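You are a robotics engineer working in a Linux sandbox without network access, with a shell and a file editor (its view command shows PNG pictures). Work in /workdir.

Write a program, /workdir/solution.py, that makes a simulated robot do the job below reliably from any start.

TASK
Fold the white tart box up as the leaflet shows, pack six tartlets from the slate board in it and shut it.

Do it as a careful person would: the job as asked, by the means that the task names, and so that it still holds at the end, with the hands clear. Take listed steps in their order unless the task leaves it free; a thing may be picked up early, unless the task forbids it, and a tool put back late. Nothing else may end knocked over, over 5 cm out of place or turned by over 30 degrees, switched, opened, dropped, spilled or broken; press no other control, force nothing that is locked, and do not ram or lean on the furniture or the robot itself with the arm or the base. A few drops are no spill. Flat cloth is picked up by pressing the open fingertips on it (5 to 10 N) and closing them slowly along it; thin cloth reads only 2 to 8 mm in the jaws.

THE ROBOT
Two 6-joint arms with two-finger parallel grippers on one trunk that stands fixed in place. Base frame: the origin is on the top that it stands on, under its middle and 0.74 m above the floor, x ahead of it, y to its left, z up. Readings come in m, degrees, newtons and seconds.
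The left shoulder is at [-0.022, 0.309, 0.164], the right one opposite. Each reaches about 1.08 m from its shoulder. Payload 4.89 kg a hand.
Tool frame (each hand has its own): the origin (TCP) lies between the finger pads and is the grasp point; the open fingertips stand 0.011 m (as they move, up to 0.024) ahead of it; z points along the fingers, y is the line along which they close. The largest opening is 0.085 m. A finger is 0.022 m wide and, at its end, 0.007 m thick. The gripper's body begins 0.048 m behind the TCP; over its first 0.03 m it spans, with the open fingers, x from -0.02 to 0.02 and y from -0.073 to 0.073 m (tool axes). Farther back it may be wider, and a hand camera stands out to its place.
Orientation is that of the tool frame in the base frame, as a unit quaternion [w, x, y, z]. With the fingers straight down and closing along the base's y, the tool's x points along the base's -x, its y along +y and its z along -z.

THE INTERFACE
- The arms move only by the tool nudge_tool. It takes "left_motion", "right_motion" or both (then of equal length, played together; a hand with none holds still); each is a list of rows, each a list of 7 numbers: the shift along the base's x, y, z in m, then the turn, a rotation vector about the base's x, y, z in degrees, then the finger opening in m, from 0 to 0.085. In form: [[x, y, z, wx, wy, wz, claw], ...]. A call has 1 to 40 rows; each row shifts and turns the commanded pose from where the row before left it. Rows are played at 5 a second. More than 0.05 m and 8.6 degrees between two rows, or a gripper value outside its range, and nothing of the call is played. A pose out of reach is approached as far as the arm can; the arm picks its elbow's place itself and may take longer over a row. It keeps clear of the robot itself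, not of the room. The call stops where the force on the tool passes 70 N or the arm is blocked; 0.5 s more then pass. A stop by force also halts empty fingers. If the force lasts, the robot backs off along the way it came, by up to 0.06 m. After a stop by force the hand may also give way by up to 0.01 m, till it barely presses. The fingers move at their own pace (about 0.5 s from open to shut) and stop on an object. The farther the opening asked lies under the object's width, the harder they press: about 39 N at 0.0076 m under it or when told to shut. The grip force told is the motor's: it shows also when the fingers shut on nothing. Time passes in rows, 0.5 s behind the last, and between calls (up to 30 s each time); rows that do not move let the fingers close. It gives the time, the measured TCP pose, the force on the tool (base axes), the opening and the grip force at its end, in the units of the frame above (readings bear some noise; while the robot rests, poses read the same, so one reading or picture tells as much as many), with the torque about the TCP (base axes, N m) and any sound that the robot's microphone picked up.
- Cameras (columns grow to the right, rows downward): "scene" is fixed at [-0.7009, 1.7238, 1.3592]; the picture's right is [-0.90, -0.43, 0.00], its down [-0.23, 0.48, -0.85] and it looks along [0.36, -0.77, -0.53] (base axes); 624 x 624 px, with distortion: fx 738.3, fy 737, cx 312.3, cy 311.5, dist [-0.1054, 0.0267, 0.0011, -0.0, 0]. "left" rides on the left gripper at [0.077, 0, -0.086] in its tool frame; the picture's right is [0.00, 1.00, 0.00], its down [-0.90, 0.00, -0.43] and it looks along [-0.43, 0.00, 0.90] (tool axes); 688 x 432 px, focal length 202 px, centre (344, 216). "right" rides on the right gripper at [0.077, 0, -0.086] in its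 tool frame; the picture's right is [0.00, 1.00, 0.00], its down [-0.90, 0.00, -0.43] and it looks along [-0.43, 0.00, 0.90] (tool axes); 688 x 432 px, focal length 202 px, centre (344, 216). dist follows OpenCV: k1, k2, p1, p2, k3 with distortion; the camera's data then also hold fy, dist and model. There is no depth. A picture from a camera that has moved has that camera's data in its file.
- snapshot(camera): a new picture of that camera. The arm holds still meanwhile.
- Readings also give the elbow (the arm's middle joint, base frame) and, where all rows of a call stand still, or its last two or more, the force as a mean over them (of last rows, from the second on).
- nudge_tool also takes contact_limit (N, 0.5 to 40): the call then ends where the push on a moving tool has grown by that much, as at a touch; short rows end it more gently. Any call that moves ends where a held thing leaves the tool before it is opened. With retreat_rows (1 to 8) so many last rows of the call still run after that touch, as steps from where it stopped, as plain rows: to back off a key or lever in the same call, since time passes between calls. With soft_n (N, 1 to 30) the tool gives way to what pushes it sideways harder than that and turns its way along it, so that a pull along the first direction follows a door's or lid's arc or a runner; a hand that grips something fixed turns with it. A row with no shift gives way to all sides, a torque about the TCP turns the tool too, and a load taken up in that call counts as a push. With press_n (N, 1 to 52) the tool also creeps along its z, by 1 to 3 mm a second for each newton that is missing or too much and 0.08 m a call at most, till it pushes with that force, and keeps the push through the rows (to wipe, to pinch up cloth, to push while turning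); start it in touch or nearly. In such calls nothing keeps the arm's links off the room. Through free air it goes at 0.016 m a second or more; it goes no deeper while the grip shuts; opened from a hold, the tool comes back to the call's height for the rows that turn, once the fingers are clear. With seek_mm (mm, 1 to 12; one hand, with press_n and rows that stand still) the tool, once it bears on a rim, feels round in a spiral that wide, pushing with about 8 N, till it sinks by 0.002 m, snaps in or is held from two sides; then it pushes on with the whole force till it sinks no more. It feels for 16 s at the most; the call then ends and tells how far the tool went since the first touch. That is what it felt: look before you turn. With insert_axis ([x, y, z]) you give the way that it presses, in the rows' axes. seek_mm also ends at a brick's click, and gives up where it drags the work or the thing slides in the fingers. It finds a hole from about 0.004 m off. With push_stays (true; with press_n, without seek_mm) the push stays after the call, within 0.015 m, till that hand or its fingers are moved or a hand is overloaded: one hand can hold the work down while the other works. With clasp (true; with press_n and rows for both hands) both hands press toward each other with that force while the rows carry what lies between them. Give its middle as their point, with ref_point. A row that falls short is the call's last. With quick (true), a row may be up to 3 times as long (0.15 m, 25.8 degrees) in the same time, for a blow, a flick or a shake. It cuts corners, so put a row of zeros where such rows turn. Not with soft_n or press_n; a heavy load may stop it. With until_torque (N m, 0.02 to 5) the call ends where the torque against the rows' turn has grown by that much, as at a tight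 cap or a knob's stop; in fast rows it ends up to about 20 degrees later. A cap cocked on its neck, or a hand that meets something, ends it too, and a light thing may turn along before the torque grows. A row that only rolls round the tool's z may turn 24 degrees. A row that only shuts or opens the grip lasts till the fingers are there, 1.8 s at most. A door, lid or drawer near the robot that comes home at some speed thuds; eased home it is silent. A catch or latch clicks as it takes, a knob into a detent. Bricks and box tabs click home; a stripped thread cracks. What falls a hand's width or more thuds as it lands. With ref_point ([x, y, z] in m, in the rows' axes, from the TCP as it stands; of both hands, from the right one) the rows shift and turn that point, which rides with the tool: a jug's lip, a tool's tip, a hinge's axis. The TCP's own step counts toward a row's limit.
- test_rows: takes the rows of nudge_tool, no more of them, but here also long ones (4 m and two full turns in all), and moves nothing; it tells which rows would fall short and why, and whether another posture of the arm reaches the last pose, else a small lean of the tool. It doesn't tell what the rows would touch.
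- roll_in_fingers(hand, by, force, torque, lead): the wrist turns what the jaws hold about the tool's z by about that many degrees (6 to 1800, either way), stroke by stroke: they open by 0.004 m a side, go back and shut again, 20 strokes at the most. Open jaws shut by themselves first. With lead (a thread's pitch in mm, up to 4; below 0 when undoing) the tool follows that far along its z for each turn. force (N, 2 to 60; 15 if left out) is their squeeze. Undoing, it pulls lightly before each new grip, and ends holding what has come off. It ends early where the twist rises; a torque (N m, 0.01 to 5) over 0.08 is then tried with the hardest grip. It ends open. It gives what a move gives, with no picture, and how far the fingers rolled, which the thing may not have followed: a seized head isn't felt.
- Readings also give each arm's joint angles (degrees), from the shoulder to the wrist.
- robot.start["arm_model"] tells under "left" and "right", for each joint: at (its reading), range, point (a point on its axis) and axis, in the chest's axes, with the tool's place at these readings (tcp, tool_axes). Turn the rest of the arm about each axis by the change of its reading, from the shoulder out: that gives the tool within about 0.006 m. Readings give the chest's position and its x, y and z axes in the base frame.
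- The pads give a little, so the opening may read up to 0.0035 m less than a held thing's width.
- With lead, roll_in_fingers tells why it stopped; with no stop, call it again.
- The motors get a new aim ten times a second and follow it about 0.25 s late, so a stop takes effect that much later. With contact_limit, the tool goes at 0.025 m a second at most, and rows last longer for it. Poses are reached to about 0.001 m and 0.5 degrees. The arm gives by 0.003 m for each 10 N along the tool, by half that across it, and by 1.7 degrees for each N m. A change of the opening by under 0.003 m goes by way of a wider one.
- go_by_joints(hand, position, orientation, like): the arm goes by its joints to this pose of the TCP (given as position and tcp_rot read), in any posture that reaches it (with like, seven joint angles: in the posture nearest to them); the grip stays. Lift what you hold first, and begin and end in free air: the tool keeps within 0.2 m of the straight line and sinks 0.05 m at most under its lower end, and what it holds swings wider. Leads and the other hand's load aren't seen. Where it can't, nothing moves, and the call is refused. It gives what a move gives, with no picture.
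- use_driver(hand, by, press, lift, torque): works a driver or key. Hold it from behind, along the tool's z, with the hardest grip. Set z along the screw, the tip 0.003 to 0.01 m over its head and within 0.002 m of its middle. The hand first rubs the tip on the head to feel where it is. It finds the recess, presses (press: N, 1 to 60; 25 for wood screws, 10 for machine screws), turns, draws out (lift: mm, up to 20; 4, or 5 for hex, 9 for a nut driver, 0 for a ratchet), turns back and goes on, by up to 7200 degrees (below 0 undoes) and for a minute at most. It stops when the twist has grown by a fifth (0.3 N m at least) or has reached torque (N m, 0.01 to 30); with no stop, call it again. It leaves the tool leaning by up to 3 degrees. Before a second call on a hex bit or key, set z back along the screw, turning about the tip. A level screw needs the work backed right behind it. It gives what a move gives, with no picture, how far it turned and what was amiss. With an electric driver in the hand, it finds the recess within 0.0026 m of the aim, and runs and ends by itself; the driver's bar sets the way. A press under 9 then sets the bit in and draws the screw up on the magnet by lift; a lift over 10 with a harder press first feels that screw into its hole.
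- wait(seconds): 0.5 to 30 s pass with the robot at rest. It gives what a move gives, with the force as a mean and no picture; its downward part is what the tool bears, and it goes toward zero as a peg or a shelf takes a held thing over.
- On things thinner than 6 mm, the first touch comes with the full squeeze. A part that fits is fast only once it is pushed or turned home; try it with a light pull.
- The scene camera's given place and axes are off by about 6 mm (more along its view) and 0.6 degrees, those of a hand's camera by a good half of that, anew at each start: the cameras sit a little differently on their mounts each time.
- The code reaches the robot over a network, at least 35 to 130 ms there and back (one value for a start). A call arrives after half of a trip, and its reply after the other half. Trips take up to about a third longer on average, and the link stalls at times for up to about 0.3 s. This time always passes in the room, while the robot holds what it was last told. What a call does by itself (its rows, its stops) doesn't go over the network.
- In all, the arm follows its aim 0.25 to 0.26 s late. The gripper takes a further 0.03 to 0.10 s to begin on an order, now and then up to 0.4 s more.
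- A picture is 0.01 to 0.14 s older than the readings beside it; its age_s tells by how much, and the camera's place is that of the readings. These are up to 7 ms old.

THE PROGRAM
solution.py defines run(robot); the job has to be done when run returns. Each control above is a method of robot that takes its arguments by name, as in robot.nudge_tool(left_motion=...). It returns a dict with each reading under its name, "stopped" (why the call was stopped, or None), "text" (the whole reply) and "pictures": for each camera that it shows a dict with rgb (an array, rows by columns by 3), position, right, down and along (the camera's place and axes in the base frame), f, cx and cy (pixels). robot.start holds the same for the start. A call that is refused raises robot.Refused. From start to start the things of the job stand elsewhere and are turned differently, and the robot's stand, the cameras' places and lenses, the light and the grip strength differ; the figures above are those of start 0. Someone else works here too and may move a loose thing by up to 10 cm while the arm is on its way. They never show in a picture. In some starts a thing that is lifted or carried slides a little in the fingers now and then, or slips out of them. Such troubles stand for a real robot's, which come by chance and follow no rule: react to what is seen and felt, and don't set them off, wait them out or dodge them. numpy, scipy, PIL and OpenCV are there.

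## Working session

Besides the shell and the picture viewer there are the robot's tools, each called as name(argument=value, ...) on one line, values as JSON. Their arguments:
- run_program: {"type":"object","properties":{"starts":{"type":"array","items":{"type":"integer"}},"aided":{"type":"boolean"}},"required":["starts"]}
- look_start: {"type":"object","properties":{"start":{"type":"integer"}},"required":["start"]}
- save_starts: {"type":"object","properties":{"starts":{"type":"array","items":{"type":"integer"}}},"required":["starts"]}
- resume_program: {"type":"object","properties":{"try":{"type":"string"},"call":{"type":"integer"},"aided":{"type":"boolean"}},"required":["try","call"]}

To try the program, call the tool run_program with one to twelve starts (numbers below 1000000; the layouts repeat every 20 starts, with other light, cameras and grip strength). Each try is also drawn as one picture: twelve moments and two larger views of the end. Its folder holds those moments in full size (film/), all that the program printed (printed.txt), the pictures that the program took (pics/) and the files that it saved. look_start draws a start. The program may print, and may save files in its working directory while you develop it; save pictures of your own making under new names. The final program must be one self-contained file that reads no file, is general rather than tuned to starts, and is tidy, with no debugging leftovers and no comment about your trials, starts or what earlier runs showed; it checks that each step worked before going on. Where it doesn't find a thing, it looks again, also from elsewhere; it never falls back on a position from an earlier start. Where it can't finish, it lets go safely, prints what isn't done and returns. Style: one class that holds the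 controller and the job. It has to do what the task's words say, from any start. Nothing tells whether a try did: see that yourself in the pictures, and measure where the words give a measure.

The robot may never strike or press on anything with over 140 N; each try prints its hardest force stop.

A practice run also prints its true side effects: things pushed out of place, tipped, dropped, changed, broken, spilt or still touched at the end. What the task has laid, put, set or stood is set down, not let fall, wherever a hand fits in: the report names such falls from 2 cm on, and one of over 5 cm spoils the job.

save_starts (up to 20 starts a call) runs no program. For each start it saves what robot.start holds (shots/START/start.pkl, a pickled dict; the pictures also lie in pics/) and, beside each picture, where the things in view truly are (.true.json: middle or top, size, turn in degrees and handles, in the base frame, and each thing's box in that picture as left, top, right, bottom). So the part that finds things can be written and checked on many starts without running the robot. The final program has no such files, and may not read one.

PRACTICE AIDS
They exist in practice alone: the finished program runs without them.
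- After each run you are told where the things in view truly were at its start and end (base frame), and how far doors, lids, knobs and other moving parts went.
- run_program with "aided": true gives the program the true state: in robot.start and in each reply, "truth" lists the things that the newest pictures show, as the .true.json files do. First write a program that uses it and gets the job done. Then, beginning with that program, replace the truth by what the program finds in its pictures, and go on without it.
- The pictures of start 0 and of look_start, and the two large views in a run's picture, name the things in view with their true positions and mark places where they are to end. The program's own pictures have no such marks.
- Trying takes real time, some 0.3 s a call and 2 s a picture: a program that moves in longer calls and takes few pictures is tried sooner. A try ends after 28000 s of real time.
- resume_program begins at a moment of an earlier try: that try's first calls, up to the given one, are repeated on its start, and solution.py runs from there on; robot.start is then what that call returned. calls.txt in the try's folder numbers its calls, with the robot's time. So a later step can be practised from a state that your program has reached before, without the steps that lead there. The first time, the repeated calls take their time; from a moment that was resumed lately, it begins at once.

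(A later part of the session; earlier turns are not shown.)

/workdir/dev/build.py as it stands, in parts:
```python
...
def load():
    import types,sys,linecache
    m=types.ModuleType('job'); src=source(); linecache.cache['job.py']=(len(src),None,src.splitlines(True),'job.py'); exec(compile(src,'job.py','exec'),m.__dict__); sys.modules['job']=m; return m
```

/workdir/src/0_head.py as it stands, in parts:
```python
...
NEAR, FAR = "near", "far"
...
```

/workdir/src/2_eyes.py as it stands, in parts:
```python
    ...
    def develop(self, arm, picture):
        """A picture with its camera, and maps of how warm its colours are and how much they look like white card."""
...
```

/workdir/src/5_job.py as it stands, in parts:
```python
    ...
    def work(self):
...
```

run_program(starts=[401,412,416,419,403,407,415,414,400,402,404,405], aided=false)

```text
start 401: the program ran to its end; ended at 995 s after 566 calls; force stops 0; side effects: none; picture: runs/088_start401/film.png
truly, at the start (base frame, m): white tart box middle [0.157, 0.199, 0.002], turned -21.0 degrees; tartlet middle [0.057, -0.235, 0.021], turned -104.0 degrees; tartlet middle [0.129, -0.264, 0.021], turned 162.0 degrees; tartlet middle [0.087, -0.16, 0.021], turned -57.0 degrees; tartlet middle [0.231, -0.219, 0.021], turned 115.0 degrees; tartlet middle [0.201, -0.293, 0.021], turned 68.0 degrees; tartlet middle [0.159, -0.19, 0.021], turned -151.0 degrees; tart box leaflet middle [0.468, 0.132, 0.133], turned -105.0 degrees; white tart box right front ear middle [0.238, 0.053, 0.002], turned to -0.0 degrees (shut 90.0, open 0.0); white tart box right side middle [0.277, 0.153, 0.002], turned to 0.0 degrees (shut 90.0, open 0.0); slate board middle [0.144, -0.227, 0.006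], turned 68.0 degrees; white tart box inner wall middle [0.101, 0.054, 0.002], turned to 0.0 degrees (shut 90.0, open 0.0); white tart box wall top middle [0.11, 0.078, 0.002], turned to -0.0 degrees (shut 90.0, open 0.0); white tart box front wall middle [0.119, 0.102, 0.002], turned to -0.0 degrees (shut 90.0, open 0.0); white tart box right back ear middle [0.314, 0.25, 0.002], turned to 0.0 degrees (shut 90.0, open 0.0)
truly, at the end (base frame, m): white tart box wall top middle [0.177, -0.043, 0.047], turned to 83.3 degrees (shut 90.0, open 0.0); white tart box back wall middle [0.179, 0.118, 0.024], turned to 87.3 degrees (shut 90.0, open 0.0); white tart box lid flap middle [0.177, -0.034, 0.027], turned to 86.4 degrees (shut 90.0, open 0.0); white tart box inner wall middle [0.177, -0.039, 0.025], turned to 95.7 degrees (shut 90.0, open 0.0); white tart box front wall middle [0.177, -0.046, 0.024], turned to 89.4 degrees (shut 90.0, open 0.0); white tart box lid middle [0.178, 0.043, 0.046], turned to 93.2 degrees (shut 90.0, open 0.0); white tart box left side middle [0.071, 0.037, 0.024], turned to 89.4 degrees (shut 90.0, open 0.0); white tart box right side middle [0.285, 0.034, 0.024], turned to 89.4 degrees (shut 90.0, open 0.0); slate board middle [0.144, -0.227, 0.006], turned 68.0 degrees; tart box leaflet middle [0.468, 0.132, 0.133], turned -105.0 degrees
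truly, parts that move: white tart box right front ear turns from 90 (shut) to 0 (open) degrees: -0 at the start, -12.7 to 162.2 on the way, 89.6 at the end; white tart box right side turns from 90 (shut) to 0 (open) degrees: 0 at the start, 0 to 140.5 on the way, 89.4 at the end; white tart box inner wall turns from 90 (shut) to 0 (open) degrees: 0 at the start, -0.2 to 123.2 on the way, 95.7 at the end; white tart box wall top turns from 90 (shut) to 0 (open) degrees: -0 at the start, -0 to 84.8 on the way, 83.3 at the end; white tart box front wall turns from 90 (shut) to 0 (open) degrees: -0 at the start, -0.1 to 90.7 on the way, 89.4 at the end; white tart box right back ear turns from 90 (shut) to 0 (open) degrees: 0 at the start, -12.7 to 155.9 on the way, 89.4 at the end; white tart box back wall turns from 90 (shut) to 0 (open) degrees: -0 at the start, -17.6 to 90.5 on the way, 87.3 at the end; white tart box right lid wing turns from 90 (shut) to 0 (open) degrees: 0 at the start, -0.2 to 172 on the way, 97.5 at the end
The box is folded, packed with six tartlets and shut.

start 412: the program ran to its end; ended at 1000 s after 569 calls; force stops 0; side effects: none; picture: runs/088_start412/film.png
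truly, at the start (base frame, m): white tart box middle [0.183, 0.138, 0.002], turned 10.0 degrees; tartlet middle [0.212, -0.113, 0.021], turned 120.0 degrees; white tart box inside top [0.183, 0.14, 0.003], turned 10.0 degrees; tartlet middle [0.14, -0.143, 0.021], turned 26.0 degrees; tartlet middle [0.242, -0.187, 0.021], turned 167.0 degrees; tartlet middle [0.17, -0.217, 0.021], turned 73.0 degrees; tartlet middle [0.098, -0.246, 0.021], turned -21.0 degrees; tartlet middle [0.067, -0.172, 0.021], turned -68.0 degrees; tart box leaflet middle [0.465, 0.075, 0.133], turned -89.0 degrees; white tart box right front ear middle [0.329, 0.056, 0.002], turned to -0.0 degrees (shut 90.0, open 0.0); white tart box right side middle [0.31, 0.161, 0.002], turned to 0.0 degrees (shut 90.0, open 0.0)
truly, at the end (base frame, m): white tart box middle [0.162, 0.041, 0.002], turned -1.0 degrees; white tart box inside top [0.162, 0.043, 0.003], turned -1.0 degrees; white tart box wall top middle [0.16, -0.037, 0.047], turned to 85.1 degrees (shut 90.0, open 0.0); white tart box back wall middle [0.163, 0.124, 0.024], turned to 87.2 degrees (shut 90.0, open 0.0); white tart box lid flap middle [0.161, -0.029, 0.028], turned to 86.8 degrees (shut 90.0, open 0.0); white tart box inner wall middle [0.16, -0.033, 0.025], turned to 94.0 degrees (shut 90.0, open 0.0); white tart box front wall middle [0.16, -0.04, 0.024], turned to 89.4 degrees (shut 90.0, open 0.0); white tart box lid middle [0.162, 0.049, 0.047], turned to 92.7 degrees (shut 90.0, open 0.0); white tart box left side middle [0.056, 0.043, 0.024], turned to 90.9 degrees (shut 90.0, open 0.0); white tart box right side middle [0.269, 0.04, 0.024], turned to 89.2 degrees (shut 90.0, open 0.0); slate board middle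 [0.155, -0.18, 0.006], turned -68.0 degrees; tart box leaflet middle [0.465, 0.075, 0.133], turned -89.0 degrees
truly, parts that move: white tart box right front ear turns from 90 (shut) to 0 (open) degrees: -0 at the start, -13.3 to 163.4 on the way, 90.1 at the end; white tart box right side turns from 90 (shut) to 0 (open) degrees: 0 at the start, 0 to 140.8 on the way, 89.2 at the end; white tart box right back ear turns from 90 (shut) to 0 (open) degrees: 0 at the start, -13.3 to 155.4 on the way, 87.8 at the end; white tart box back wall turns from 90 (shut) to 0 (open) degrees: -0 at the start, -0.5 to 90.5 on the way, 87.2 at the end; white tart box right lid wing turns from 90 (shut) to 0 (open) degrees: 0 at the start, -0.1 to 172 on the way, 97.3 at the end; white tart box front wall turns from 90 (shut) to 0 (open) degrees: -0 at the start, -0.1 to 90.9 on the way, 89.4 at the end; white tart box left side turns from 90 (shut) to 0 (open) degrees: 0 at the start, 0 to 142.9 on the way, 90.9 at the end; white tart box wall top turns from 90 (shut) to 0 (open) degrees: -0 at the start, -0 to 86.5 on the way, 85.1 at the end
The box is folded, packed with six tartlets and shut.

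start 416: the program ran to its end; ended at 961 s after 562 calls; force stops 0; side effects: none; picture: runs/088_start416/film.png
truly, at the start (base frame, m): white tart box middle [0.177, 0.167, 0.002], turned -9.0 degrees; tartlet middle [0.25, -0.234, 0.021], turned 64.0 degrees; white tart box inside top [0.177, 0.169, 0.003], turned -9.0 degrees; tartlet middle [0.204, -0.3, 0.021], turned 111.0 degrees; tartlet middle [0.14, -0.256, 0.021], turned 17.0 degrees; tartlet middle [0.185, -0.19, 0.021], turned -30.0 degrees; tartlet middle [0.076, -0.212, 0.021], turned -77.0 degrees; tartlet middle [0.121, -0.146, 0.021], turned -124.0 degrees; tart box leaflet middle [0.489, 0.089, 0.133], turned -82.0 degrees; white tart box right front ear middle [0.286, 0.041, 0.002], turned to -0.0 degrees (shut 90.0, open 0.0); white tart box right side middle [0.304, 0.146, 0.002], turned to 0.0 degrees (shut 90.0, open 0.0); white tart box right back ear middle [0.321, 0.248, 0.002], turned to 0.0 degrees (shut 90.0, open 0.0); white tart box wall top middle [0.155, 0.039, 0.002], turned to -0.0 degrees (shut 90.0, open 0.0); white tart box front wall middle [0.16, 0.064, 0.002], turned to -0.0 degrees (shut 90.0, open 0.0); white tart box inner wall middle [0.151, 0.014, 0.002], turned to 0.0 degrees (shut 90.0, open 0.0)
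truly, at the end (base frame, m): white tart box inside top [0.16, 0.042, 0.003], turned -2.0 degrees; white tart box wall top middle [0.157, -0.038, 0.047], turned to 82.7 degrees (shut 90.0, open 0.0); white tart box back wall middle [0.162, 0.123, 0.024], turned to 87.2 degrees (shut 90.0, open 0.0); white tart box lid flap middle [0.158, -0.03, 0.029], turned to 87.0 degrees (shut 90.0, open 0.0); white tart box inner wall middle [0.157, -0.034, 0.025], turned to 96.4 degrees (shut 90.0, open 0.0); white tart box front wall middle [0.157, -0.041, 0.024], turned to 89.4 degrees (shut 90.0, open 0.0); white tart box lid middle [0.16, 0.048, 0.047], turned to 92.5 degrees (shut 90.0, open 0.0); white tart box left side middle [0.053, 0.043, 0.024], turned to 90.1 degrees (shut 90.0, open 0.0); white tart box right side middle [0.266, 0.038, 0.024], turned to 89.3 degrees (shut 90.0, open 0.0); slate board middle [0.163, -0.223, 0.006], turned -124.0 degrees; tart box leaflet middle [0.489, 0.089, 0.133], turned -82.0 degrees
truly, parts that move: white tart box right front ear turns from 90 (shut) to 0 (open) degrees: -0 at the start, -11.6 to 162 on the way, 89.6 at the end; white tart box right side turns from 90 (shut) to 0 (open) degrees: 0 at the start, 0 to 140 on the way, 89.3 at the end; white tart box right back ear turns from 90 (shut) to 0 (open) degrees: 0 at the start, -11.5 to 156.6 on the way, 87.7 at the end; white tart box wall top turns from 90 (shut) to 0 (open) degrees: -0 at the start, -0 to 84.2 on the way, 82.7 at the end; white tart box front wall turns from 90 (shut) to 0 (open) degrees: -0 at the start, -0.1 to 91.1 on the way, 89.4 at the end; white tart box inner wall turns from 90 (shut) to 0 (open) degrees: 0 at the start, -0.1 to 122.1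 on the way, 96.4 at the end; white tart box back wall turns from 90 (shut) to 0 (open) degrees: -0 at the start, -0.9 to 90.5 on the way, 87.2 at the end; white tart box right lid wing turns from 90 (shut) to 0 (open) degrees: 0 at the start, 0 to 172 on the way, 97.6 at the end
The box is folded, packed with six tartlets and shut.

start 419: the program ran to its end; ended at 941 s after 550 calls; force stops 0; side effects: none; picture: runs/088_start419/film.png
truly, at the start (base frame, m): white tart box middle [0.153, 0.152, 0.002], turned -4.0 degrees; tartlet middle [0.188, -0.186, 0.021], turned 144.0 degrees; tartlet middle [0.189, -0.106, 0.021], turned 97.0 degrees; tartlet middle [0.11, -0.185, 0.021], turned 50.0 degrees; tartlet middle [0.032, -0.183, 0.021], turned -44.0 degrees; tartlet middle [0.112, -0.105, 0.021], turned 3.0 degrees; tartlet middle [0.034, -0.103, 0.021], turned -91.0 degrees; tart box leaflet middle [0.415, 0.105, 0.133], turned -92.0 degrees; white tart box right front ear middle [0.275, 0.038, 0.002], turned to -0.0 degrees (shut 90.0, open 0.0); white tart box right side middle [0.282, 0.144, 0.002], turned to 0.0 degrees (shut 90.0, open 0.0); white tart box right back ear middle [0.288, 0.248, 0.002], turned to 0.0 degrees (shut 90.0, open 0.0); white tart box inner wall middle [0.143, -0.003, 0.002], turned to 0.0 degrees (shut 90.0, open 0.0); white tart box wall top middle [0.144, 0.022, 0.002], turned to -0.0 degrees (shut 90.0, open 0.0); white tart box front wall middle [0.146, 0.048, 0.002], turned to -0.0 degrees (shut 90.0, open 0.0)
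truly, at the end (base frame, m): white tart box wall top middle [0.161, -0.037, 0.047], turned to 84.6 degrees (shut 90.0, open 0.0); white tart box back wall middle [0.166, 0.124, 0.024], turned to 87.3 degrees (shut 90.0, open 0.0); white tart box lid flap middle [0.161, -0.029, 0.027], turned to 86.3 degrees (shut 90.0, open 0.0); white tart box inner wall middle [0.161, -0.033, 0.025], turned to 94.4 degrees (shut 90.0, open 0.0); white tart box front wall middle [0.161, -0.041, 0.024], turned to 89.4 degrees (shut 90.0, open 0.0); white tart box lid middle [0.164, 0.048, 0.046], turned to 93.2 degrees (shut 90.0, open 0.0); white tart box left side middle [0.057, 0.044, 0.024], turned to 89.9 degrees (shut 90.0, open 0.0); white tart box right side middle [0.27, 0.038, 0.024], turned to 89.3 degrees (shut 90.0, open 0.0); slate board middle [0.111, -0.145, 0.006], turned -91.0 degrees; tart box leaflet middle [0.415, 0.105, 0.133], turned -92.0 degrees
truly, parts that move: white tart box right front ear turns from 90 (shut) to 0 (open) degrees: -0 at the start, -14.3 to 162 on the way, 89.6 at the end; white tart box right side turns from 90 (shut) to 0 (open) degrees: 0 at the start, 0 to 141.3 on the way, 89.3 at the end; white tart box right back ear turns from 90 (shut) to 0 (open) degrees: 0 at the start, -14.3 to 156.4 on the way, 87.7 at the end; white tart box inner wall turns from 90 (shut) to 0 (open) degrees: 0 at the start, -0.2 to 121.9 on the way, 94.4 at the end; white tart box wall top turns from 90 (shut) to 0 (open) degrees: -0 at the start, -0 to 86 on the way, 84.6 at the end; white tart box front wall turns from 90 (shut) to 0 (open) degrees: -0 at the start, -0.1 to 91.3 on the way, 89.4 at the end; white tart box back wall turns from 90 (shut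) to 0 (open) degrees: -0 at the start, -0.7 to 90.5 on the way, 87.3 at the end; white tart box right lid wing turns from 90 (shut) to 0 (open) degrees: 0 at the start, 0 to 172 on the way, 97.6 at the end
The box is folded, packed with six tartlets and shut.

start 403: the program ran to its end; ended at 1039 s after 590 calls; force stops 0; side effects: none; picture: runs/088_start403/film.png
truly, at the start (base frame, m): white tart box middle [0.054, 0.173, 0.002], turned 10.0 degrees; tartlet middle [0.081, -0.132, 0.021], turned 16.0 degrees; white tart box inside top [0.054, 0.175, 0.003], turned 10.0 degrees; tartlet middle [0.157, -0.116, 0.021], turned 110.0 degrees; tartlet middle [0.174, -0.194, 0.021], turned 157.0 degrees; tartlet middle [0.098, -0.211, 0.021], turned 63.0 degrees; tartlet middle [0.022, -0.227, 0.021], turned -31.0 degrees; tartlet middle [0.005, -0.149, 0.021], turned -78.0 degrees; tart box leaflet middle [0.38, 0.124, 0.133], turned -96.0 degrees; white tart box right front ear middle [0.2, 0.089, 0.002], turned to -0.0 degrees (shut 90.0, open 0.0)
truly, at the end (base frame, m): white tart box wall top middle [0.16, -0.035, 0.047], turned to 84.9 degrees (shut 90.0, open 0.0); white tart box back wall middle [0.163, 0.127, 0.024], turned to 87.2 degrees (shut 90.0, open 0.0); white tart box lid flap middle [0.16, -0.026, 0.029], turned to 86.9 degrees (shut 90.0, open 0.0); white tart box inner wall middle [0.16, -0.031, 0.025], turned to 94.1 degrees (shut 90.0, open 0.0); white tart box front wall middle [0.16, -0.038, 0.024], turned to 89.4 degrees (shut 90.0, open 0.0); white tart box lid middle [0.162, 0.051, 0.047], turned to 92.7 degrees (shut 90.0, open 0.0); white tart box left side middle [0.055, 0.046, 0.024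], turned to 89.4 degrees (shut 90.0, open 0.0); white tart box right side middle [0.269, 0.042, 0.024], turned to 89.3 degrees (shut 90.0, open 0.0); slate board middle [0.09, -0.172, 0.006], turned -78.0 degrees; tart box leaflet middle [0.388, 0.122, 0.133], turned -95.0 degrees
truly, parts that move: white tart box right front ear turns from 90 (shut) to 0 (open) degrees: -0 at the start, -14.1 to 161.3 on the way, 90.1 at the end; white tart box right side turns from 90 (shut) to 0 (open) degrees: 0 at the start, 0 to 141.2 on the way, 89.3 at the end; white tart box right back ear turns from 90 (shut) to 0 (open) degrees: 0 at the start, -14 to 156.9 on the way, 87.8 at the end; white tart box front wall turns from 90 (shut) to 0 (open) degrees: -0 at the start, -0.4 to 90.6 on the way, 89.4 at the end; white tart box right lid wing turns from 90 (shut) to 0 (open) degrees: 0 at the start, -1.2 to 172 on the way, 97 at the end; white tart box wall top turns from 90 (shut) to 0 (open) degrees: -0 at the start, -0 to 86.4 on the way, 84.9 at the end; white tart box inner wall turns from 90 (shut) to 0 (open) degrees: 0 at the start, -0.2 to 126.2 on the way, 94.1 at the end; white tart box back wall turns from 90 (shut) to 0 (open) degrees: -0 at the start, -0.7 to 90.5 on the way, 87.2 at the end
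Trouble in shutting the box: the lid stands at -7 degrees.
Not done: shutting the box.

start 407: the program ran to its end; ended at 988 s after 570 calls; force stops 0; side effects: none; picture: runs/088_start407/film.png
truly, at the start (base frame, m): white tart box middle [0.221, -0.149, 0.002], turned 168.0 degrees; tartlet middle [0.084, 0.201, 0.021], turned -36.0 degrees; white tart box inside top [0.221, -0.151, 0.003], turned 168.0 degrees; tartlet middle [0.162, 0.2, 0.021], turned -130.0 degrees; tartlet middle [0.083, 0.121, 0.021], turned -83.0 degrees; tartlet middle [0.239, 0.12, 0.021], turned 89.0 degrees; tartlet middle [0.24, 0.2, 0.021], turned 136.0 degrees; tartlet middle [0.161, 0.12, 0.021], turned -177.0 degrees; white tart box left front ear middle [0.369, -0.071, 0.002], turned to -0.0 degrees (shut 90.0, open 0.0); white tart box inner wall middle [0.253, 0.003, 0.002], turned to 0.0 degrees (shut 90.0, open 0.0); white tart box wall top middle [0.248, -0.022, 0.002], turned to -0.0 degrees (shut 90.0, open 0.0); white tart box left side middle [0.347, -0.176, 0.002], turned to 0.0 degrees (shut 90.0, open 0.0); white tart box front wall middle [0.243, -0.047, 0.002], turned to -0.0 degrees (shut 90.0, open 0.0); white tart box left back ear middle [0.326, -0.277, 0.002], turned to 0.0 degrees (shut 90.0, open 0.0); slate board middle [0.162, 0.16, 0.006], turned 89.0 degrees; white tart box right front ear middle [0.117, -0.018, 0.002], turned to -0.0 degrees (shut 90.0, open 0.0)
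truly, at the end (base frame, m): white tart box wall top middle [0.167, 0.04, 0.047], turned to 84.4 degrees (shut 90.0, open 0.0); white tart box back wall middle [0.171, -0.122, 0.024], turned to 87.2 degrees (shut 90.0, open 0.0); white tart box lid flap middle [0.167, 0.031, 0.029], turned to 86.9 degrees (shut 90.0, open 0.0); white tart box inner wall middle [0.167, 0.036, 0.025], turned to 94.6 degrees (shut 90.0, open 0.0); white tart box front wall middle [0.166, 0.043, 0.024], turned to 89.4 degrees (shut 90.0, open 0.0); white tart box lid middle [0.169, -0.046, 0.047], turned to 92.7 degrees (shut 90.0, open 0.0); white tart box right side middle [0.062, -0.042, 0.024], turned to 89.2 degrees (shut 90.0, open 0.0); white tart box left lid wing middle [0.269, -0.04, 0.03], turned to 97.5 degrees (shut 90.0, open 0.0); white tart box left side middle [0.276, -0.036, 0.024], turned to 89.2 degrees (shut 90.0, open 0.0); slate board middle [0.162, 0.16, 0.006], turned 89.0 degrees; tart box leaflet middle [-0.178, -0.023, 0.133], turned 92.0 degrees
truly, parts that move: white tart box left front ear turns from 90 (shut) to 0 (open) degrees: -0 at the start, -11.9 to 163.7 on the way, 90.1 at the end; white tart box inner wall turns from 90 (shut) to 0 (open) degrees: 0 at the start, -0.1 to 122.9 on the way, 94.6 at the end; white tart box wall top turns from 90 (shut) to 0 (open) degrees: -0 at the start, -0 to 85.9 on the way, 84.4 at the end; white tart box left side turns from 90 (shut) to 0 (open) degrees: 0 at the start, 0 to 140.1 on the way, 89.2 at the end; white tart box front wall turns from 90 (shut) to 0 (open) degrees: -0 at the start, -0.1 to 90.7 on the way, 89.4 at the end; white tart box left back ear turns from 90 (shut) to 0 (open) degrees: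 0 at the start, -11.9 to 157.8 on the way, 87.7 at the end; white tart box right front ear turns from 90 (shut) to 0 (open) degrees: -0 at the start, -19.4 to 158 on the way, 89.6 at the end; white tart box back wall turns from 90 (shut) to 0 (open) degrees: -0 at the start, -0.9 to 90.5 on the way, 87.2 at the end
The box is folded, packed with six tartlets and shut.

start 415: the program ran to its end; ended at 1004 s after 580 calls; force stops 0; side effects: none; picture: runs/088_start415/film.png
truly, at the start (base frame, m): white tart box middle [0.033, -0.199, 0.002], turned 168.0 degrees; tartlet middle [0.082, 0.228, 0.021], turned -64.0 degrees; tartlet middle [0.122, 0.123, 0.021], turned -17.0 degrees; tartlet middle [0.115, 0.298, 0.021], turned -158.0 degrees; tartlet middle [0.049, 0.157, 0.021], turned 30.0 degrees; tartlet middle [0.155, 0.194, 0.021], turned -111.0 degrees; tartlet middle [0.187, 0.265, 0.021], turned 155.0 degrees; white tart box left front ear middle [0.181, -0.121, 0.002], turned to -0.0 degrees (shut 90.0, open 0.0); slate board middle [0.118, 0.211, 0.006], turned 155.0 degrees
truly, at the end (base frame, m): white tart box middle [0.166, -0.041, 0.002], turned -179.0 degrees; white tart box wall top middle [0.164, 0.038, 0.047], turned to 85.2 degrees (shut 90.0, open 0.0); white tart box back wall middle [0.167, -0.124, 0.024], turned to 87.2 degrees (shut 90.0, open 0.0); white tart box lid flap middle [0.164, 0.029, 0.029], turned to 86.8 degrees (shut 90.0, open 0.0); white tart box inner wall middle [0.164, 0.034, 0.025], turned to 93.8 degrees (shut 90.0, open 0.0); white tart box front wall middle [0.164, 0.041, 0.024], turned to 89.4 degrees (shut 90.0, open 0.0); white tart box lid middle [0.166, -0.048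, 0.047], turned to 92.7 degrees (shut 90.0, open 0.0); white tart box right side middle [0.059, -0.043, 0.024], turned to 89.4 degrees (shut 90.0, open 0.0); white tart box left side middle [0.272, -0.039, 0.024], turned to 89.2 degrees (shut 90.0, open 0.0); slate board middle [0.118, 0.211, 0.006], turned 155.0 degrees; tart box leaflet middle [-0.258, -0.063, 0.133], turned 81.0 degrees
truly, parts that move: white tart box left front ear turns from 90 (shut) to 0 (open) degrees: -0 at the start, -10.9 to 162 on the way, 89.6 at the end; white tart box left side turns from 90 (shut) to 0 (open) degrees: 0 at the start, 0 to 139.6 on the way, 89.2 at the end; white tart box left back ear turns from 90 (shut) to 0 (open) degrees: 0 at the start, -10.9 to 156.6 on the way, 87.8 at the end; white tart box front wall turns from 90 (shut) to 0 (open) degrees: -0 at the start, -0.1 to 91.1 on the way, 89.4 at the end; white tart box wall top turns from 90 (shut) to 0 (open) degrees: -0 at the start, -0 to 86.6 on the way, 85.2 at the end; white tart box inner wall turns from 90 (shut) to 0 (open) degrees: 0 at the start, -0.2 to 124.2 on the way, 93.8 at the end; white tart box back wall turns from 90 (shut) to 0 (open) degrees: -0 at the start, -1.8 to 90.5 on the way, 87.2 at the end; white tart box right front ear turns from 90 (shut) to 0 (open) degrees: -0 at the start, -21.1 to 160.9 on the way, 89.6 at the end
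The box is folded, packed with six tartlets and shut.

start 414: the program ran to its end; ended at 954 s after 572 calls; force stops 0; side effects: none; picture: runs/088_start414/film.png
truly, at the start (base frame, m): white tart box middle [0.064, 0.187, 0.002], turned 5.0 degrees; tartlet middle [0.253, -0.142, 0.021], turned -142.0 degrees; tartlet middle [0.31, -0.238, 0.021], turned 77.0 degrees; tartlet middle [0.329, -0.16, 0.021], turned 124.0 degrees; tartlet middle [0.158, -0.202, 0.021], turned -95.0 degrees; tartlet middle [0.177, -0.124, 0.021], turned -48.0 degrees; tartlet middle [0.234, -0.22, 0.021], turned 171.0 degrees; tart box leaflet middle [0.397, 0.228, 0.133], turned -92.0 degrees; slate board middle [0.243, -0.181, 0.006], turned 77.0 degrees
truly, at the end (base frame, m): white tart box wall top middle [0.161, -0.033, 0.047], turned to 85.6 degrees (shut 90.0, open 0.0); white tart box back wall middle [0.164, 0.128, 0.024], turned to 87.2 degrees (shut 90.0, open 0.0); white tart box lid flap middle [0.161, -0.025, 0.028], turned to 86.8 degrees (shut 90.0, open 0.0); white tart box inner wall middle [0.161, -0.029, 0.025], turned to 93.4 degrees (shut 90.0, open 0.0); white tart box front wall middle [0.161, -0.036, 0.024], turned to 89.4 degrees (shut 90.0, open 0.0); white tart box lid middle [0.163, 0.053, 0.047], turned to 92.7 degrees (shut 90.0, open 0.0); white tart box left side middle [0.056, 0.047, 0.024], turned to 89.2 degrees (shut 90.0, open 0.0); white tart box right side middle [0.269, 0.044, 0.024], turned to 89.2 degrees (shut 90.0, open 0.0); slate board middle [0.243, -0.181, 0.006], turned 77.0 degrees; tart box leaflet middle [0.397, 0.228, 0.133], turned -92.0 degrees
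truly, parts that move: white tart box front wall turns from 90 (shut) to 0 (open) degrees: -0 at the start, -0.1 to 90.7 on the way, 89.4 at the end; white tart box right lid wing turns from 90 (shut) to 0 (open) degrees: 0 at the start, -0.2 to 172 on the way, 97.2 at the end; white tart box wall top turns from 90 (shut) to 0 (open) degrees: -0 at the start, -0 to 87.1 on the way, 85.6 at the end; white tart box back wall turns from 90 (shut) to 0 (open) degrees: -0 at the start, -7.4 to 90.5 on the way, 87.2 at the end; white tart box inner wall turns from 90 (shut) to 0 (open) degrees: 0 at the start, -0.3 to 123.1 on the way, 93.4 at the end; white tart box right side turns from 90 (shut) to 0 (open) degrees: 0 at the start, 0 to 141.8 on the way, 89.2 at the end; white tart box right front ear turns from 90 (shut) to 0 (open) degrees: -0 at the start, -16.1 to 161.1 on the way, 89.6 at the end; white tart box right back ear turns from 90 (shut) to 0 (open) degrees: 0 at the start, -16.1 to 155.5 on the way, 89.3 at the end
Trouble in rolling the front wall: the inner stands at 82 degrees.
The box is folded, packed with six tartlets and shut.

start 400: the program ran to its end; ended at 966 s after 566 calls; force stops 0; side effects: none; picture: runs/088_start400/film.png
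truly, at the start (base frame, m): white tart box middle [0.087, 0.157, 0.002], turned -10.0 degrees; tartlet middle [0.091, -0.274, 0.021], turned -24.0 degrees; tartlet middle [0.228, -0.165, 0.021], turned -149.0 degrees; tartlet middle [0.123, -0.203, 0.021], turned 70.0 degrees; tartlet middle [0.164, -0.307, 0.021], turned 23.0 degrees; tartlet middle [0.196, -0.236, 0.021], turned 117.0 degrees; tartlet middle [0.155, -0.132, 0.021], turned 164.0 degrees; tart box leaflet middle [0.411, 0.098, 0.133], turned -89.0 degrees
truly, at the end (base frame, m): white tart box wall top middle [0.164, -0.038, 0.047], turned to 82.9 degrees (shut 90.0, open 0.0); white tart box back wall middle [0.166, 0.124, 0.024], turned to 87.2 degrees (shut 90.0, open 0.0); white tart box lid flap middle [0.164, -0.029, 0.029], turned to 86.9 degrees (shut 90.0, open 0.0); white tart box inner wall middle [0.164, -0.034, 0.025], turned to 96.1 degrees (shut 90.0, open 0.0); white tart box front wall middle [0.164, -0.041, 0.024], turned to 89.4 degrees (shut 90.0, open 0.0); white tart box lid middle [0.165, 0.048, 0.047], turned to 92.6 degrees (shut 90.0, open 0.0); white tart box left side middle [0.059, 0.042, 0.024], turned to 91.2 degrees (shut 90.0, open 0.0); white tart box right side middle [0.272, 0.04, 0.024], turned to 89.2 degrees (shut 90.0, open 0.0); slate board middle [0.159, -0.219, 0.006], turned -24.0 degrees; tart box leaflet middle [0.411, 0.098, 0.133], turned -89.0 degrees
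truly, parts that move: white tart box right side turns from 90 (shut) to 0 (open) degrees: 0 at the start, 0 to 141.6 on the way, 89.2 at the end; white tart box right lid wing turns from 90 (shut) to 0 (open) degrees: 0 at the start, -0.3 to 172 on the way, 97.2 at the end; white tart box back wall turns from 90 (shut) to 0 (open) degrees: -0 at the start, -0.4 to 90.5 on the way, 87.2 at the end; white tart box lid turns from 90 (shut) to 0 (open) degrees: 0 at the start, -11.6 to 92.7 on the way, 92.6 at the end; white tart box front wall turns from 90 (shut) to 0 (open) degrees: -0 at the start, -0.1 to 91.3 on the way, 89.4 at the end; white tart box right back ear turns from 90 (shut) to 0 (open) degrees: 0 at the start, -14.9 to 156 on the way, 89.5 at the end; white tart box right front ear turns from 90 (shut) to 0 (open) degrees: -0 at the start, -15 to 162.7 on the way, 89.6 at the end; white tart box wall top turns from 90 (shut) to 0 (open) degrees: -0 at the start, -0 to 84.5 on the way, 82.9 at the end
The box is folded, packed with six tartlets and shut.

start 402: the program ran to its end; ended at 950 s after 561 calls; force stops 0; side effects: none; picture: runs/088_start402/film.png
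truly, at the start (base frame, m): white tart box middle [0.143, 0.156, 0.002], turned 10.0 degrees; tartlet middle [0.014, -0.22, 0.021], turned -44.0 degrees; tartlet middle [0.093, -0.141, 0.021], turned 3.0 degrees; tartlet middle [0.092, -0.221, 0.021], turned 50.0 degrees; tartlet middle [0.171, -0.142, 0.021], turned 97.0 degrees; tartlet middle [0.17, -0.222, 0.021], turned 144.0 degrees; tartlet middle [0.015, -0.14, 0.021], turned -91.0 degrees; tart box leaflet middle [0.455, 0.104, 0.133], turned -106.0 degrees; white tart box right front ear middle [0.289, 0.074, 0.002], turned to -0.0 degrees (shut 90.0, open 0.0); white tart box inner wall middle [0.171, 0.003, 0.002], turned to 0.0 degrees (shut 90.0, open 0.0); white tart box wall top middle [0.166, 0.028, 0.002], turned to -0.0 degrees (shut 90.0, open 0.0); white tart box front wall middle [0.161, 0.054, 0.002], turned to -0.0 degrees (shut 90.0, open 0.0); white tart box right side middle [0.27, 0.179, 0.002], turned to 0.0 degrees (shut 90.0, open 0.0); slate board middle [0.093, -0.181, 0.006], turned -91.0 degrees
truly, at the end (base frame, m): white tart box wall top middle [0.161, -0.038, 0.047], turned to 85.3 degrees (shut 90.0, open 0.0); white tart box back wall middle [0.165, 0.124, 0.024], turned to 87.2 degrees (shut 90.0, open 0.0); white tart box lid flap middle [0.161, -0.029, 0.028], turned to 86.8 degrees (shut 90.0, open 0.0); white tart box inner wall middle [0.161, -0.034, 0.025], turned to 93.7 degrees (shut 90.0, open 0.0); white tart box front wall middle [0.161, -0.041, 0.024], turned to 89.4 degrees (shut 90.0, open 0.0); white tart box lid middle [0.163, 0.048, 0.047], turned to 92.7 degrees (shut 90.0, open 0.0); white tart box left side middle [0.056, 0.044, 0.024], turned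 to 90.4 degrees (shut 90.0, open 0.0); white tart box right side middle [0.269, 0.038, 0.024], turned to 89.3 degrees (shut 90.0, open 0.0); slate board middle [0.093, -0.181, 0.006], turned -91.0 degrees; tart box leaflet middle [0.455, 0.104, 0.133], turned -106.0 degrees
truly, parts that move: white tart box right front ear turns from 90 (shut) to 0 (open) degrees: -0 at the start, -13.2 to 161.2 on the way, 89.6 at the end; white tart box inner wall turns from 90 (shut) to 0 (open) degrees: 0 at the start, -0.2 to 123.3 on the way, 93.7 at the end; white tart box wall top turns from 90 (shut) to 0 (open) degrees: -0 at the start, -0 to 86.8 on the way, 85.3 at the end; white tart box front wall turns from 90 (shut) to 0 (open) degrees: -0 at the start, -0.1 to 90.7 on the way, 89.4 at the end; white tart box right side turns from 90 (shut) to 0 (open) degrees: 0 at the start, 0 to 140.8 on the way, 89.3 at the end; white tart box right back ear turns from 90 (shut) to 0 (open) degrees: 0 at the start, -13.2 to 156.8 on the way, 87.7 at the end; white tart box back wall turns from 90 (shut) to 0 (open) degrees: -0 at the start, -0.9 to 90.5 on the way, 87.2 at the end; white tart box right lid wing turns from 90 (shut) to 0 (open) degrees: 0 at the start, -0.2 to 172 on the way, 96.2 at the end
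The box is folded, packed with six tartlets and shut.

start 404: the program ran to its end; ended at 1020 s after 576 calls; force stops 0; side effects: none; picture: runs/088_start404/film.png
truly, at the start (base frame, m): white tart box middle [0.15, 0.184, 0.002], turned -12.0 degrees; tartlet middle [0.234, -0.165, 0.021], turned 88.0 degrees; white tart box inside top [0.15, 0.186, 0.003], turned -12.0 degrees; tartlet middle [0.08, -0.138, 0.021], turned -100.0 degrees; tartlet middle [0.22, -0.244, 0.021], turned 135.0 degrees; tartlet middle [0.066, -0.217, 0.021], turned -53.0 degrees; tart box leaflet middle [0.506, 0.126, 0.133], turned -88.0 degrees; white tart box right front ear middle [0.254, 0.053, 0.002], turned to -0.0 degrees (shut 90.0, open 0.0); white tart box right side middle [0.276, 0.158, 0.002], turned to 0.0 degrees (shut 90.0, open 0.0); white tart box right back ear middle [0.297, 0.259, 0.002], turned to 0.0 degrees (shut 90.0, open 0.0)
truly, at the end (base frame, m): white tart box wall top middle [0.173, -0.038, 0.047], turned to 85.1 degrees (shut 90.0, open 0.0); white tart box back wall middle [0.173, 0.124, 0.024], turned to 87.3 degrees (shut 90.0, open 0.0); white tart box lid flap middle [0.173, -0.029, 0.026], turned to 86.0 degrees (shut 90.0, open 0.0); white tart box inner wall middle [0.173, -0.034, 0.025], turned to 93.9 degrees (shut 90.0, open 0.0); white tart box front wall middle [0.173, -0.041, 0.024], turned to 89.4 degrees (shut 90.0, open 0.0); white tart box lid middle [0.173, 0.048, 0.045], turned to 93.5 degrees (shut 90.0, open 0.0); white tart box left side middle [0.067, 0.041, 0.024], turned to 89.5 degrees (shut 90.0, open 0.0); white tart box right side middle [0.28, 0.041, 0.024], turned to 89.4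 degrees (shut 90.0, open 0.0); slate board middle [0.15, -0.191, 0.006], turned -100.0 degrees; tart box leaflet middle [0.506, 0.126, 0.133], turned -88.0 degrees
truly, parts that move: white tart box right front ear turns from 90 (shut) to 0 (open) degrees: -0 at the start, -14.1 to 160.6 on the way, 89.6 at the end; white tart box right side turns from 90 (shut) to 0 (open) degrees: 0 at the start, 0 to 141.2 on the way, 89.4 at the end; white tart box right back ear turns from 90 (shut) to 0 (open) degrees: 0 at the start, -14.1 to 156.3 on the way, 89.4 at the end; white tart box back wall turns from 90 (shut) to 0 (open) degrees: -0 at the start, -7.7 to 90.5 on the way, 87.3 at the end; white tart box right lid wing turns from 90 (shut) to 0 (open) degrees: 0 at the start, -0.4 to 172 on the way, 96.9 at the end; white tart box front wall turns from 90 (shut) to 0 (open) degrees: -0 at the start, -0.1 to 90.7 on the way, 89.4 at the end; white tart box lid turns from 90 (shut) to 0 (open) degrees: 0 at the start, -10.6 to 93.9 on the way, 93.5 at the end; white tart box inner wall turns from 90 (shut) to 0 (open) degrees: 0 at the start, -0.4 to 126 on the way, 93.9 at the end
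The box is folded, packed with six tartlets and shut.

start 405: the program ran to its end; ended at 1004 s after 582 calls; force stops 0; side effects: none; picture: runs/088_start405/film.png
truly, at the start (base frame, m): white tart box middle [0.198, -0.152, 0.002], turned -148.0 degrees; tartlet middle [0.135, 0.16, 0.021], turned 17.0 degrees; white tart box inside top [0.199, -0.153, 0.003], turned -148.0 degrees; tartlet middle [0.07, 0.204, 0.021], turned -77.0 degrees; tartlet middle [0.244, 0.183, 0.021], turned 64.0 degrees; tartlet middle [0.115, 0.27, 0.021], turned -124.0 degrees; tartlet middle [0.179, 0.227, 0.021], turned -30.0 degrees; tartlet middle [0.2, 0.117, 0.021], turned 111.0 degrees; white tart box left side middle [0.307, -0.083, 0.002], turned to 0.0 degrees (shut 90.0, open 0.0); white tart box left front ear middle [0.25, 0.008, 0.002], turned to -0.0 degrees (shut 90.0, open 0.0); white tart box left back ear middle [0.363, -0.17, 0.002], turned to 0.0 degrees (shut 90.0, open 0.0); white tart box front wall middle [0.142, -0.064, 0.002], turned to -0.0 degrees (shut 90.0, open 0.0); white tart box wall top middle [0.128, -0.042, 0.002], turned to -0.0 degrees (shut 90.0, open 0.0); white tart box inner wall middle [0.115, -0.02, 0.002], turned to 0.0 degrees (shut 90.0, open 0.0); slate board middle [0.157, 0.194, 0.006], turned -124.0 degrees; white tart box left lid wing middle [0.409, -0.262, 0.002], turned to 0.0 degrees (shut 90.0, open 0.0)
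truly, at the end (base frame, m): white tart box wall top middle [0.169, 0.037, 0.047], turned to 83.9 degrees (shut 90.0, open 0.0); white tart box back wall middle [0.171, -0.124, 0.024], turned to 87.2 degrees (shut 90.0, open 0.0); white tart box lid flap middle [0.169, 0.029, 0.028], turned to 86.7 degrees (shut 90.0, open 0.0); white tart box inner wall middle [0.169, 0.034, 0.025], turned to 95.1 degrees (shut 90.0, open 0.0); white tart box front wall middle [0.169, 0.041, 0.024], turned to 89.4 degrees (shut 90.0, open 0.0); white tart box lid middle [0.17, -0.048, 0.046], turned to 92.8 degrees (shut 90.0, open 0.0); white tart box right side middle [0.063, -0.043, 0.024], turned to 89.3 degrees (shut 90.0, open 0.0); white tart box left lid wing middle [0.27, -0.044, 0.029], turned to 96.1 degrees (shut 90.0, open 0.0); white tart box left side middle [0.277, -0.04, 0.024], turned to 89.3 degrees (shut 90.0, open 0.0); slate board middle [0.157, 0.194, 0.006], turned -124.0 degrees; tart box leaflet middle [-0.183, -0.086, 0.133], turned 90.0 degrees
truly, parts that move: white tart box left side turns from 90 (shut) to 0 (open) degrees: 0 at the start, 0 to 140.9 on the way, 89.3 at the end; white tart box left front ear turns from 90 (shut) to 0 (open) degrees: -0 at the start, -13.4 to 161.2 on the way, 90 at the end; white tart box left back ear turns from 90 (shut) to 0 (open) degrees: 0 at the start, -13.4 to 156.5 on the way, 87.7 at the end; white tart box front wall turns from 90 (shut) to 0 (open) degrees: -0 at the start, -0.1 to 90.8 on the way, 89.4 at the end; white tart box wall top turns from 90 (shut) to 0 (open) degrees: -0 at the start, -0 to 88 on the way, 83.9 at the end; white tart box inner wall turns from 90 (shut) to 0 (open) degrees: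 0 at the start, -0.3 to 126.6 on the way, 95.1 at the end; white tart box left lid wing turns from 90 (shut) to 0 (open) degrees: 0 at the start, -0.8 to 172 on the way, 96.1 at the end; white tart box back wall turns from 90 (shut) to 0 (open) degrees: -0 at the start, -0.9 to 90.5 on the way, 87.2 at the end
The box is folded, packed with six tartlets and shut.
```

```bash
cd /workdir; cat > dev/inside.py <<'E'
import cv2,numpy as np,glob,sys
T=[]
for r in sorted(glob.glob(f'/workdir/runs/{sys.argv[1]}_*')):
    P=sorted(glob.glob(r+'/pics/*.png')); a=cv2.imread(P[-9])[40:350,170:520]; b=cv2.imread(P[-2])[60:370,230:460]
    im=np.hstack([a,b]); cv2.putText(im,r[-3:],(5,22),0,.8,(0,255,0),2); T.append(cv2.resize(im,None,fx=.85,fy=.85,interpolation=cv2.INTER_AREA))
T+=[0*T[0]]*(-len(T)%3)
cv2.imwrite('/tmp/inside.png',np.vstack([np.hstack(T[i:i+3]) for i in range(0,len(T),3)]))
E
python dev/inside.py 088; python - <<'E'
import cv2,numpy as np,glob
rows=[np.hstack([cv2.imread(p) for p in sorted(glob.glob(f'/workdir/runs/088_start{k}/pics/*.png'))[-2:]]) for k in (403,400)]
cv2.imwrite('/tmp/m.png',np.vstack(rows))
E
```

```text
(no output)
```

View /tmp/inside.png

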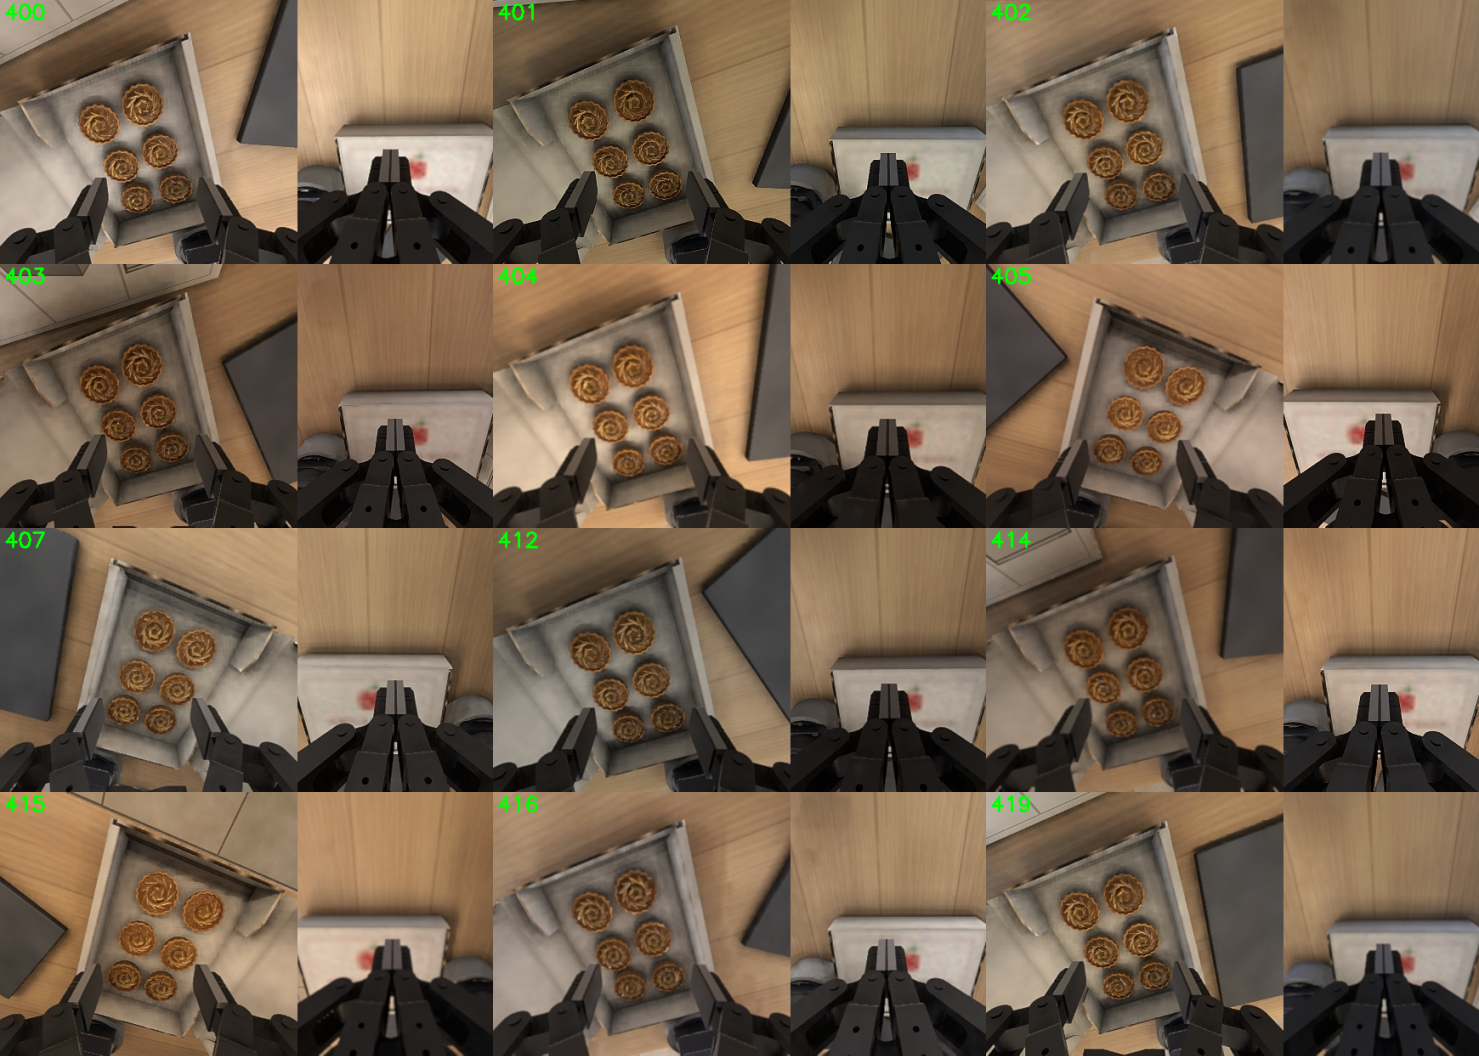

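View /tmp/m.png

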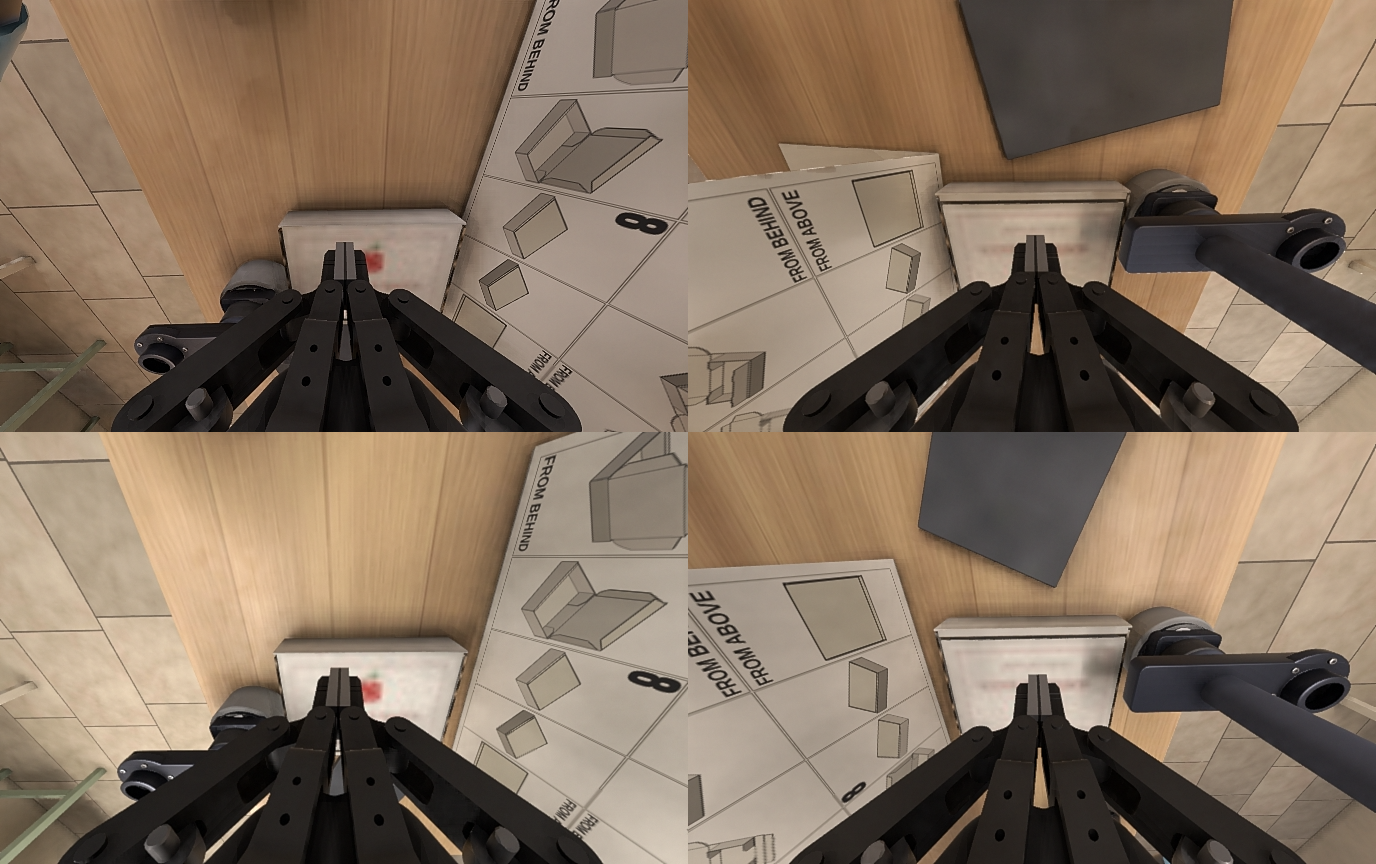

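```bash
cd /workdir/dev; cat runs 2>/dev/null; cat ../runs/088_start403/pics/003_left.json | tr -d ' \n' | cut -c1-400; echo; cat > replay.py <<'E'
"""Runs the program's eyes on the recorded pictures of a try; saves every gauge call."""
import sys,glob,json,pickle,cv2,numpy as np,build
cv2.setNumThreads(1)
job=build.load(); NEAR,FAR=job.NEAR,job.FAR
def picture(p):
    d=json.load(open(p[:-3]+'json')); d['rgb']=cv2.imread(p)[...,::-1]; return d
class R:
    Refused=KeyError; start={'stopped':None}
class Replay(job.TartBoxJob):
    def __init__(s,run):
        s.aim={h:np.array([300,0,300,0,0,0,0.]) for h in job.HANDS}; super().__init__(R); s.pics=[p for p in sorted(glob.glob(run+'/pics/*.png')) if '/000_' not in p]; s.cases=[]; s.sup=[]
    def measured(s,h): return s.aim[h].copy()
    def opening(s,h): return 8
    def force(s,h): return np.array([10.,10,3])
    def check(s,ok,text):
        if not ok and ('stands' in text or 'seen' in text or 'moved' in text): raise RuntimeError(text)
    def settle(s,*a): pass
    def send(s,*a): pass
    def catch_edge(s,*a): return -1
    def take_tartlet(s,*a): return True
    def view(s,h):
        p=s.pics.pop(0); assert s.arm[h] in p,(p,h); return dict(s.develop(s.arm[h],picture(p)),file=p)
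    def spot(s,views,reach=10):
        r=super().spot(views,reach); s.sup.append(round(r[2])); return r
    def gauge(s,views,name):
        a=super().gauge(views,name); s.cases.append(dict(files=[(v['arm'],v['file']) for v in views],name=name,got=a,state=dict(box=s.box.copy(),folds=dict(s.folds),mounts=s.mounts,tints=s.tints),mirrored=s.mirrored)); return a
if __name__=='__main__':
  for run in sys.argv[1:]:
    s=Replay(run)
    try: s.work()
    except Exception as e: print('lost',repr(e))
    print(run[-3:],len(s.pics),'left',len(s.cases),'gauges; least support',sorted(s.sup)[:3],flush=True); pickle.dump(s.cases,open(run+'/cases.pkl','wb'))
E
export OMP_NUM_THREADS=1 OPENBLAS_NUM_THREADS=1; time (ls -d ../runs/088_* | sed 's#^..#/workdir#' | xargs -P2 -n3 python replay.py 2>&1 | grep -v "^The box")
```

```text
{"position":[0.2905,0.2665,0.4465],"right":[1.0,0.0006,-0.0055],"down":[0.003,-0.9021,0.4314],"along":[-0.0047,-0.4314,-0.9021],"f":201.7,"cx":344.0,"cy":216.0,"age_s":0.046}

400 0 left 12 gauges; least support [96, 100, 102]
Trouble in shutting the box: the lid stands at -7 degrees.
Not done: shutting the box.
403 0 left 12 gauges; least support [91, 93, 108]
401 0 left 12 gauges; least support [64, 90, 92]
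404 0 left 12 gauges; least support [88, 96, 96]
402 0 left 12 gauges; least support [85, 91, 98]
405 0 left 12 gauges; least support [55, 90, 91]
407 0 left 12 gauges; least support [86, 103, 104]
415 0 left 12 gauges; least support [76, 77, 86]
412 0 left 12 gauges; least support [88, 97, 98]
416 0 left 12 gauges; least support [73, 87, 92]
Trouble in rolling the front wall: the inner stands at 82 degrees.
414 0 left 14 gauges; least support [82, 87, 87]
419 0 left 12 gauges; least support [80, 88, 89]
real	2m46.911s
user	5m16.498s
sys	0m10.952s
```

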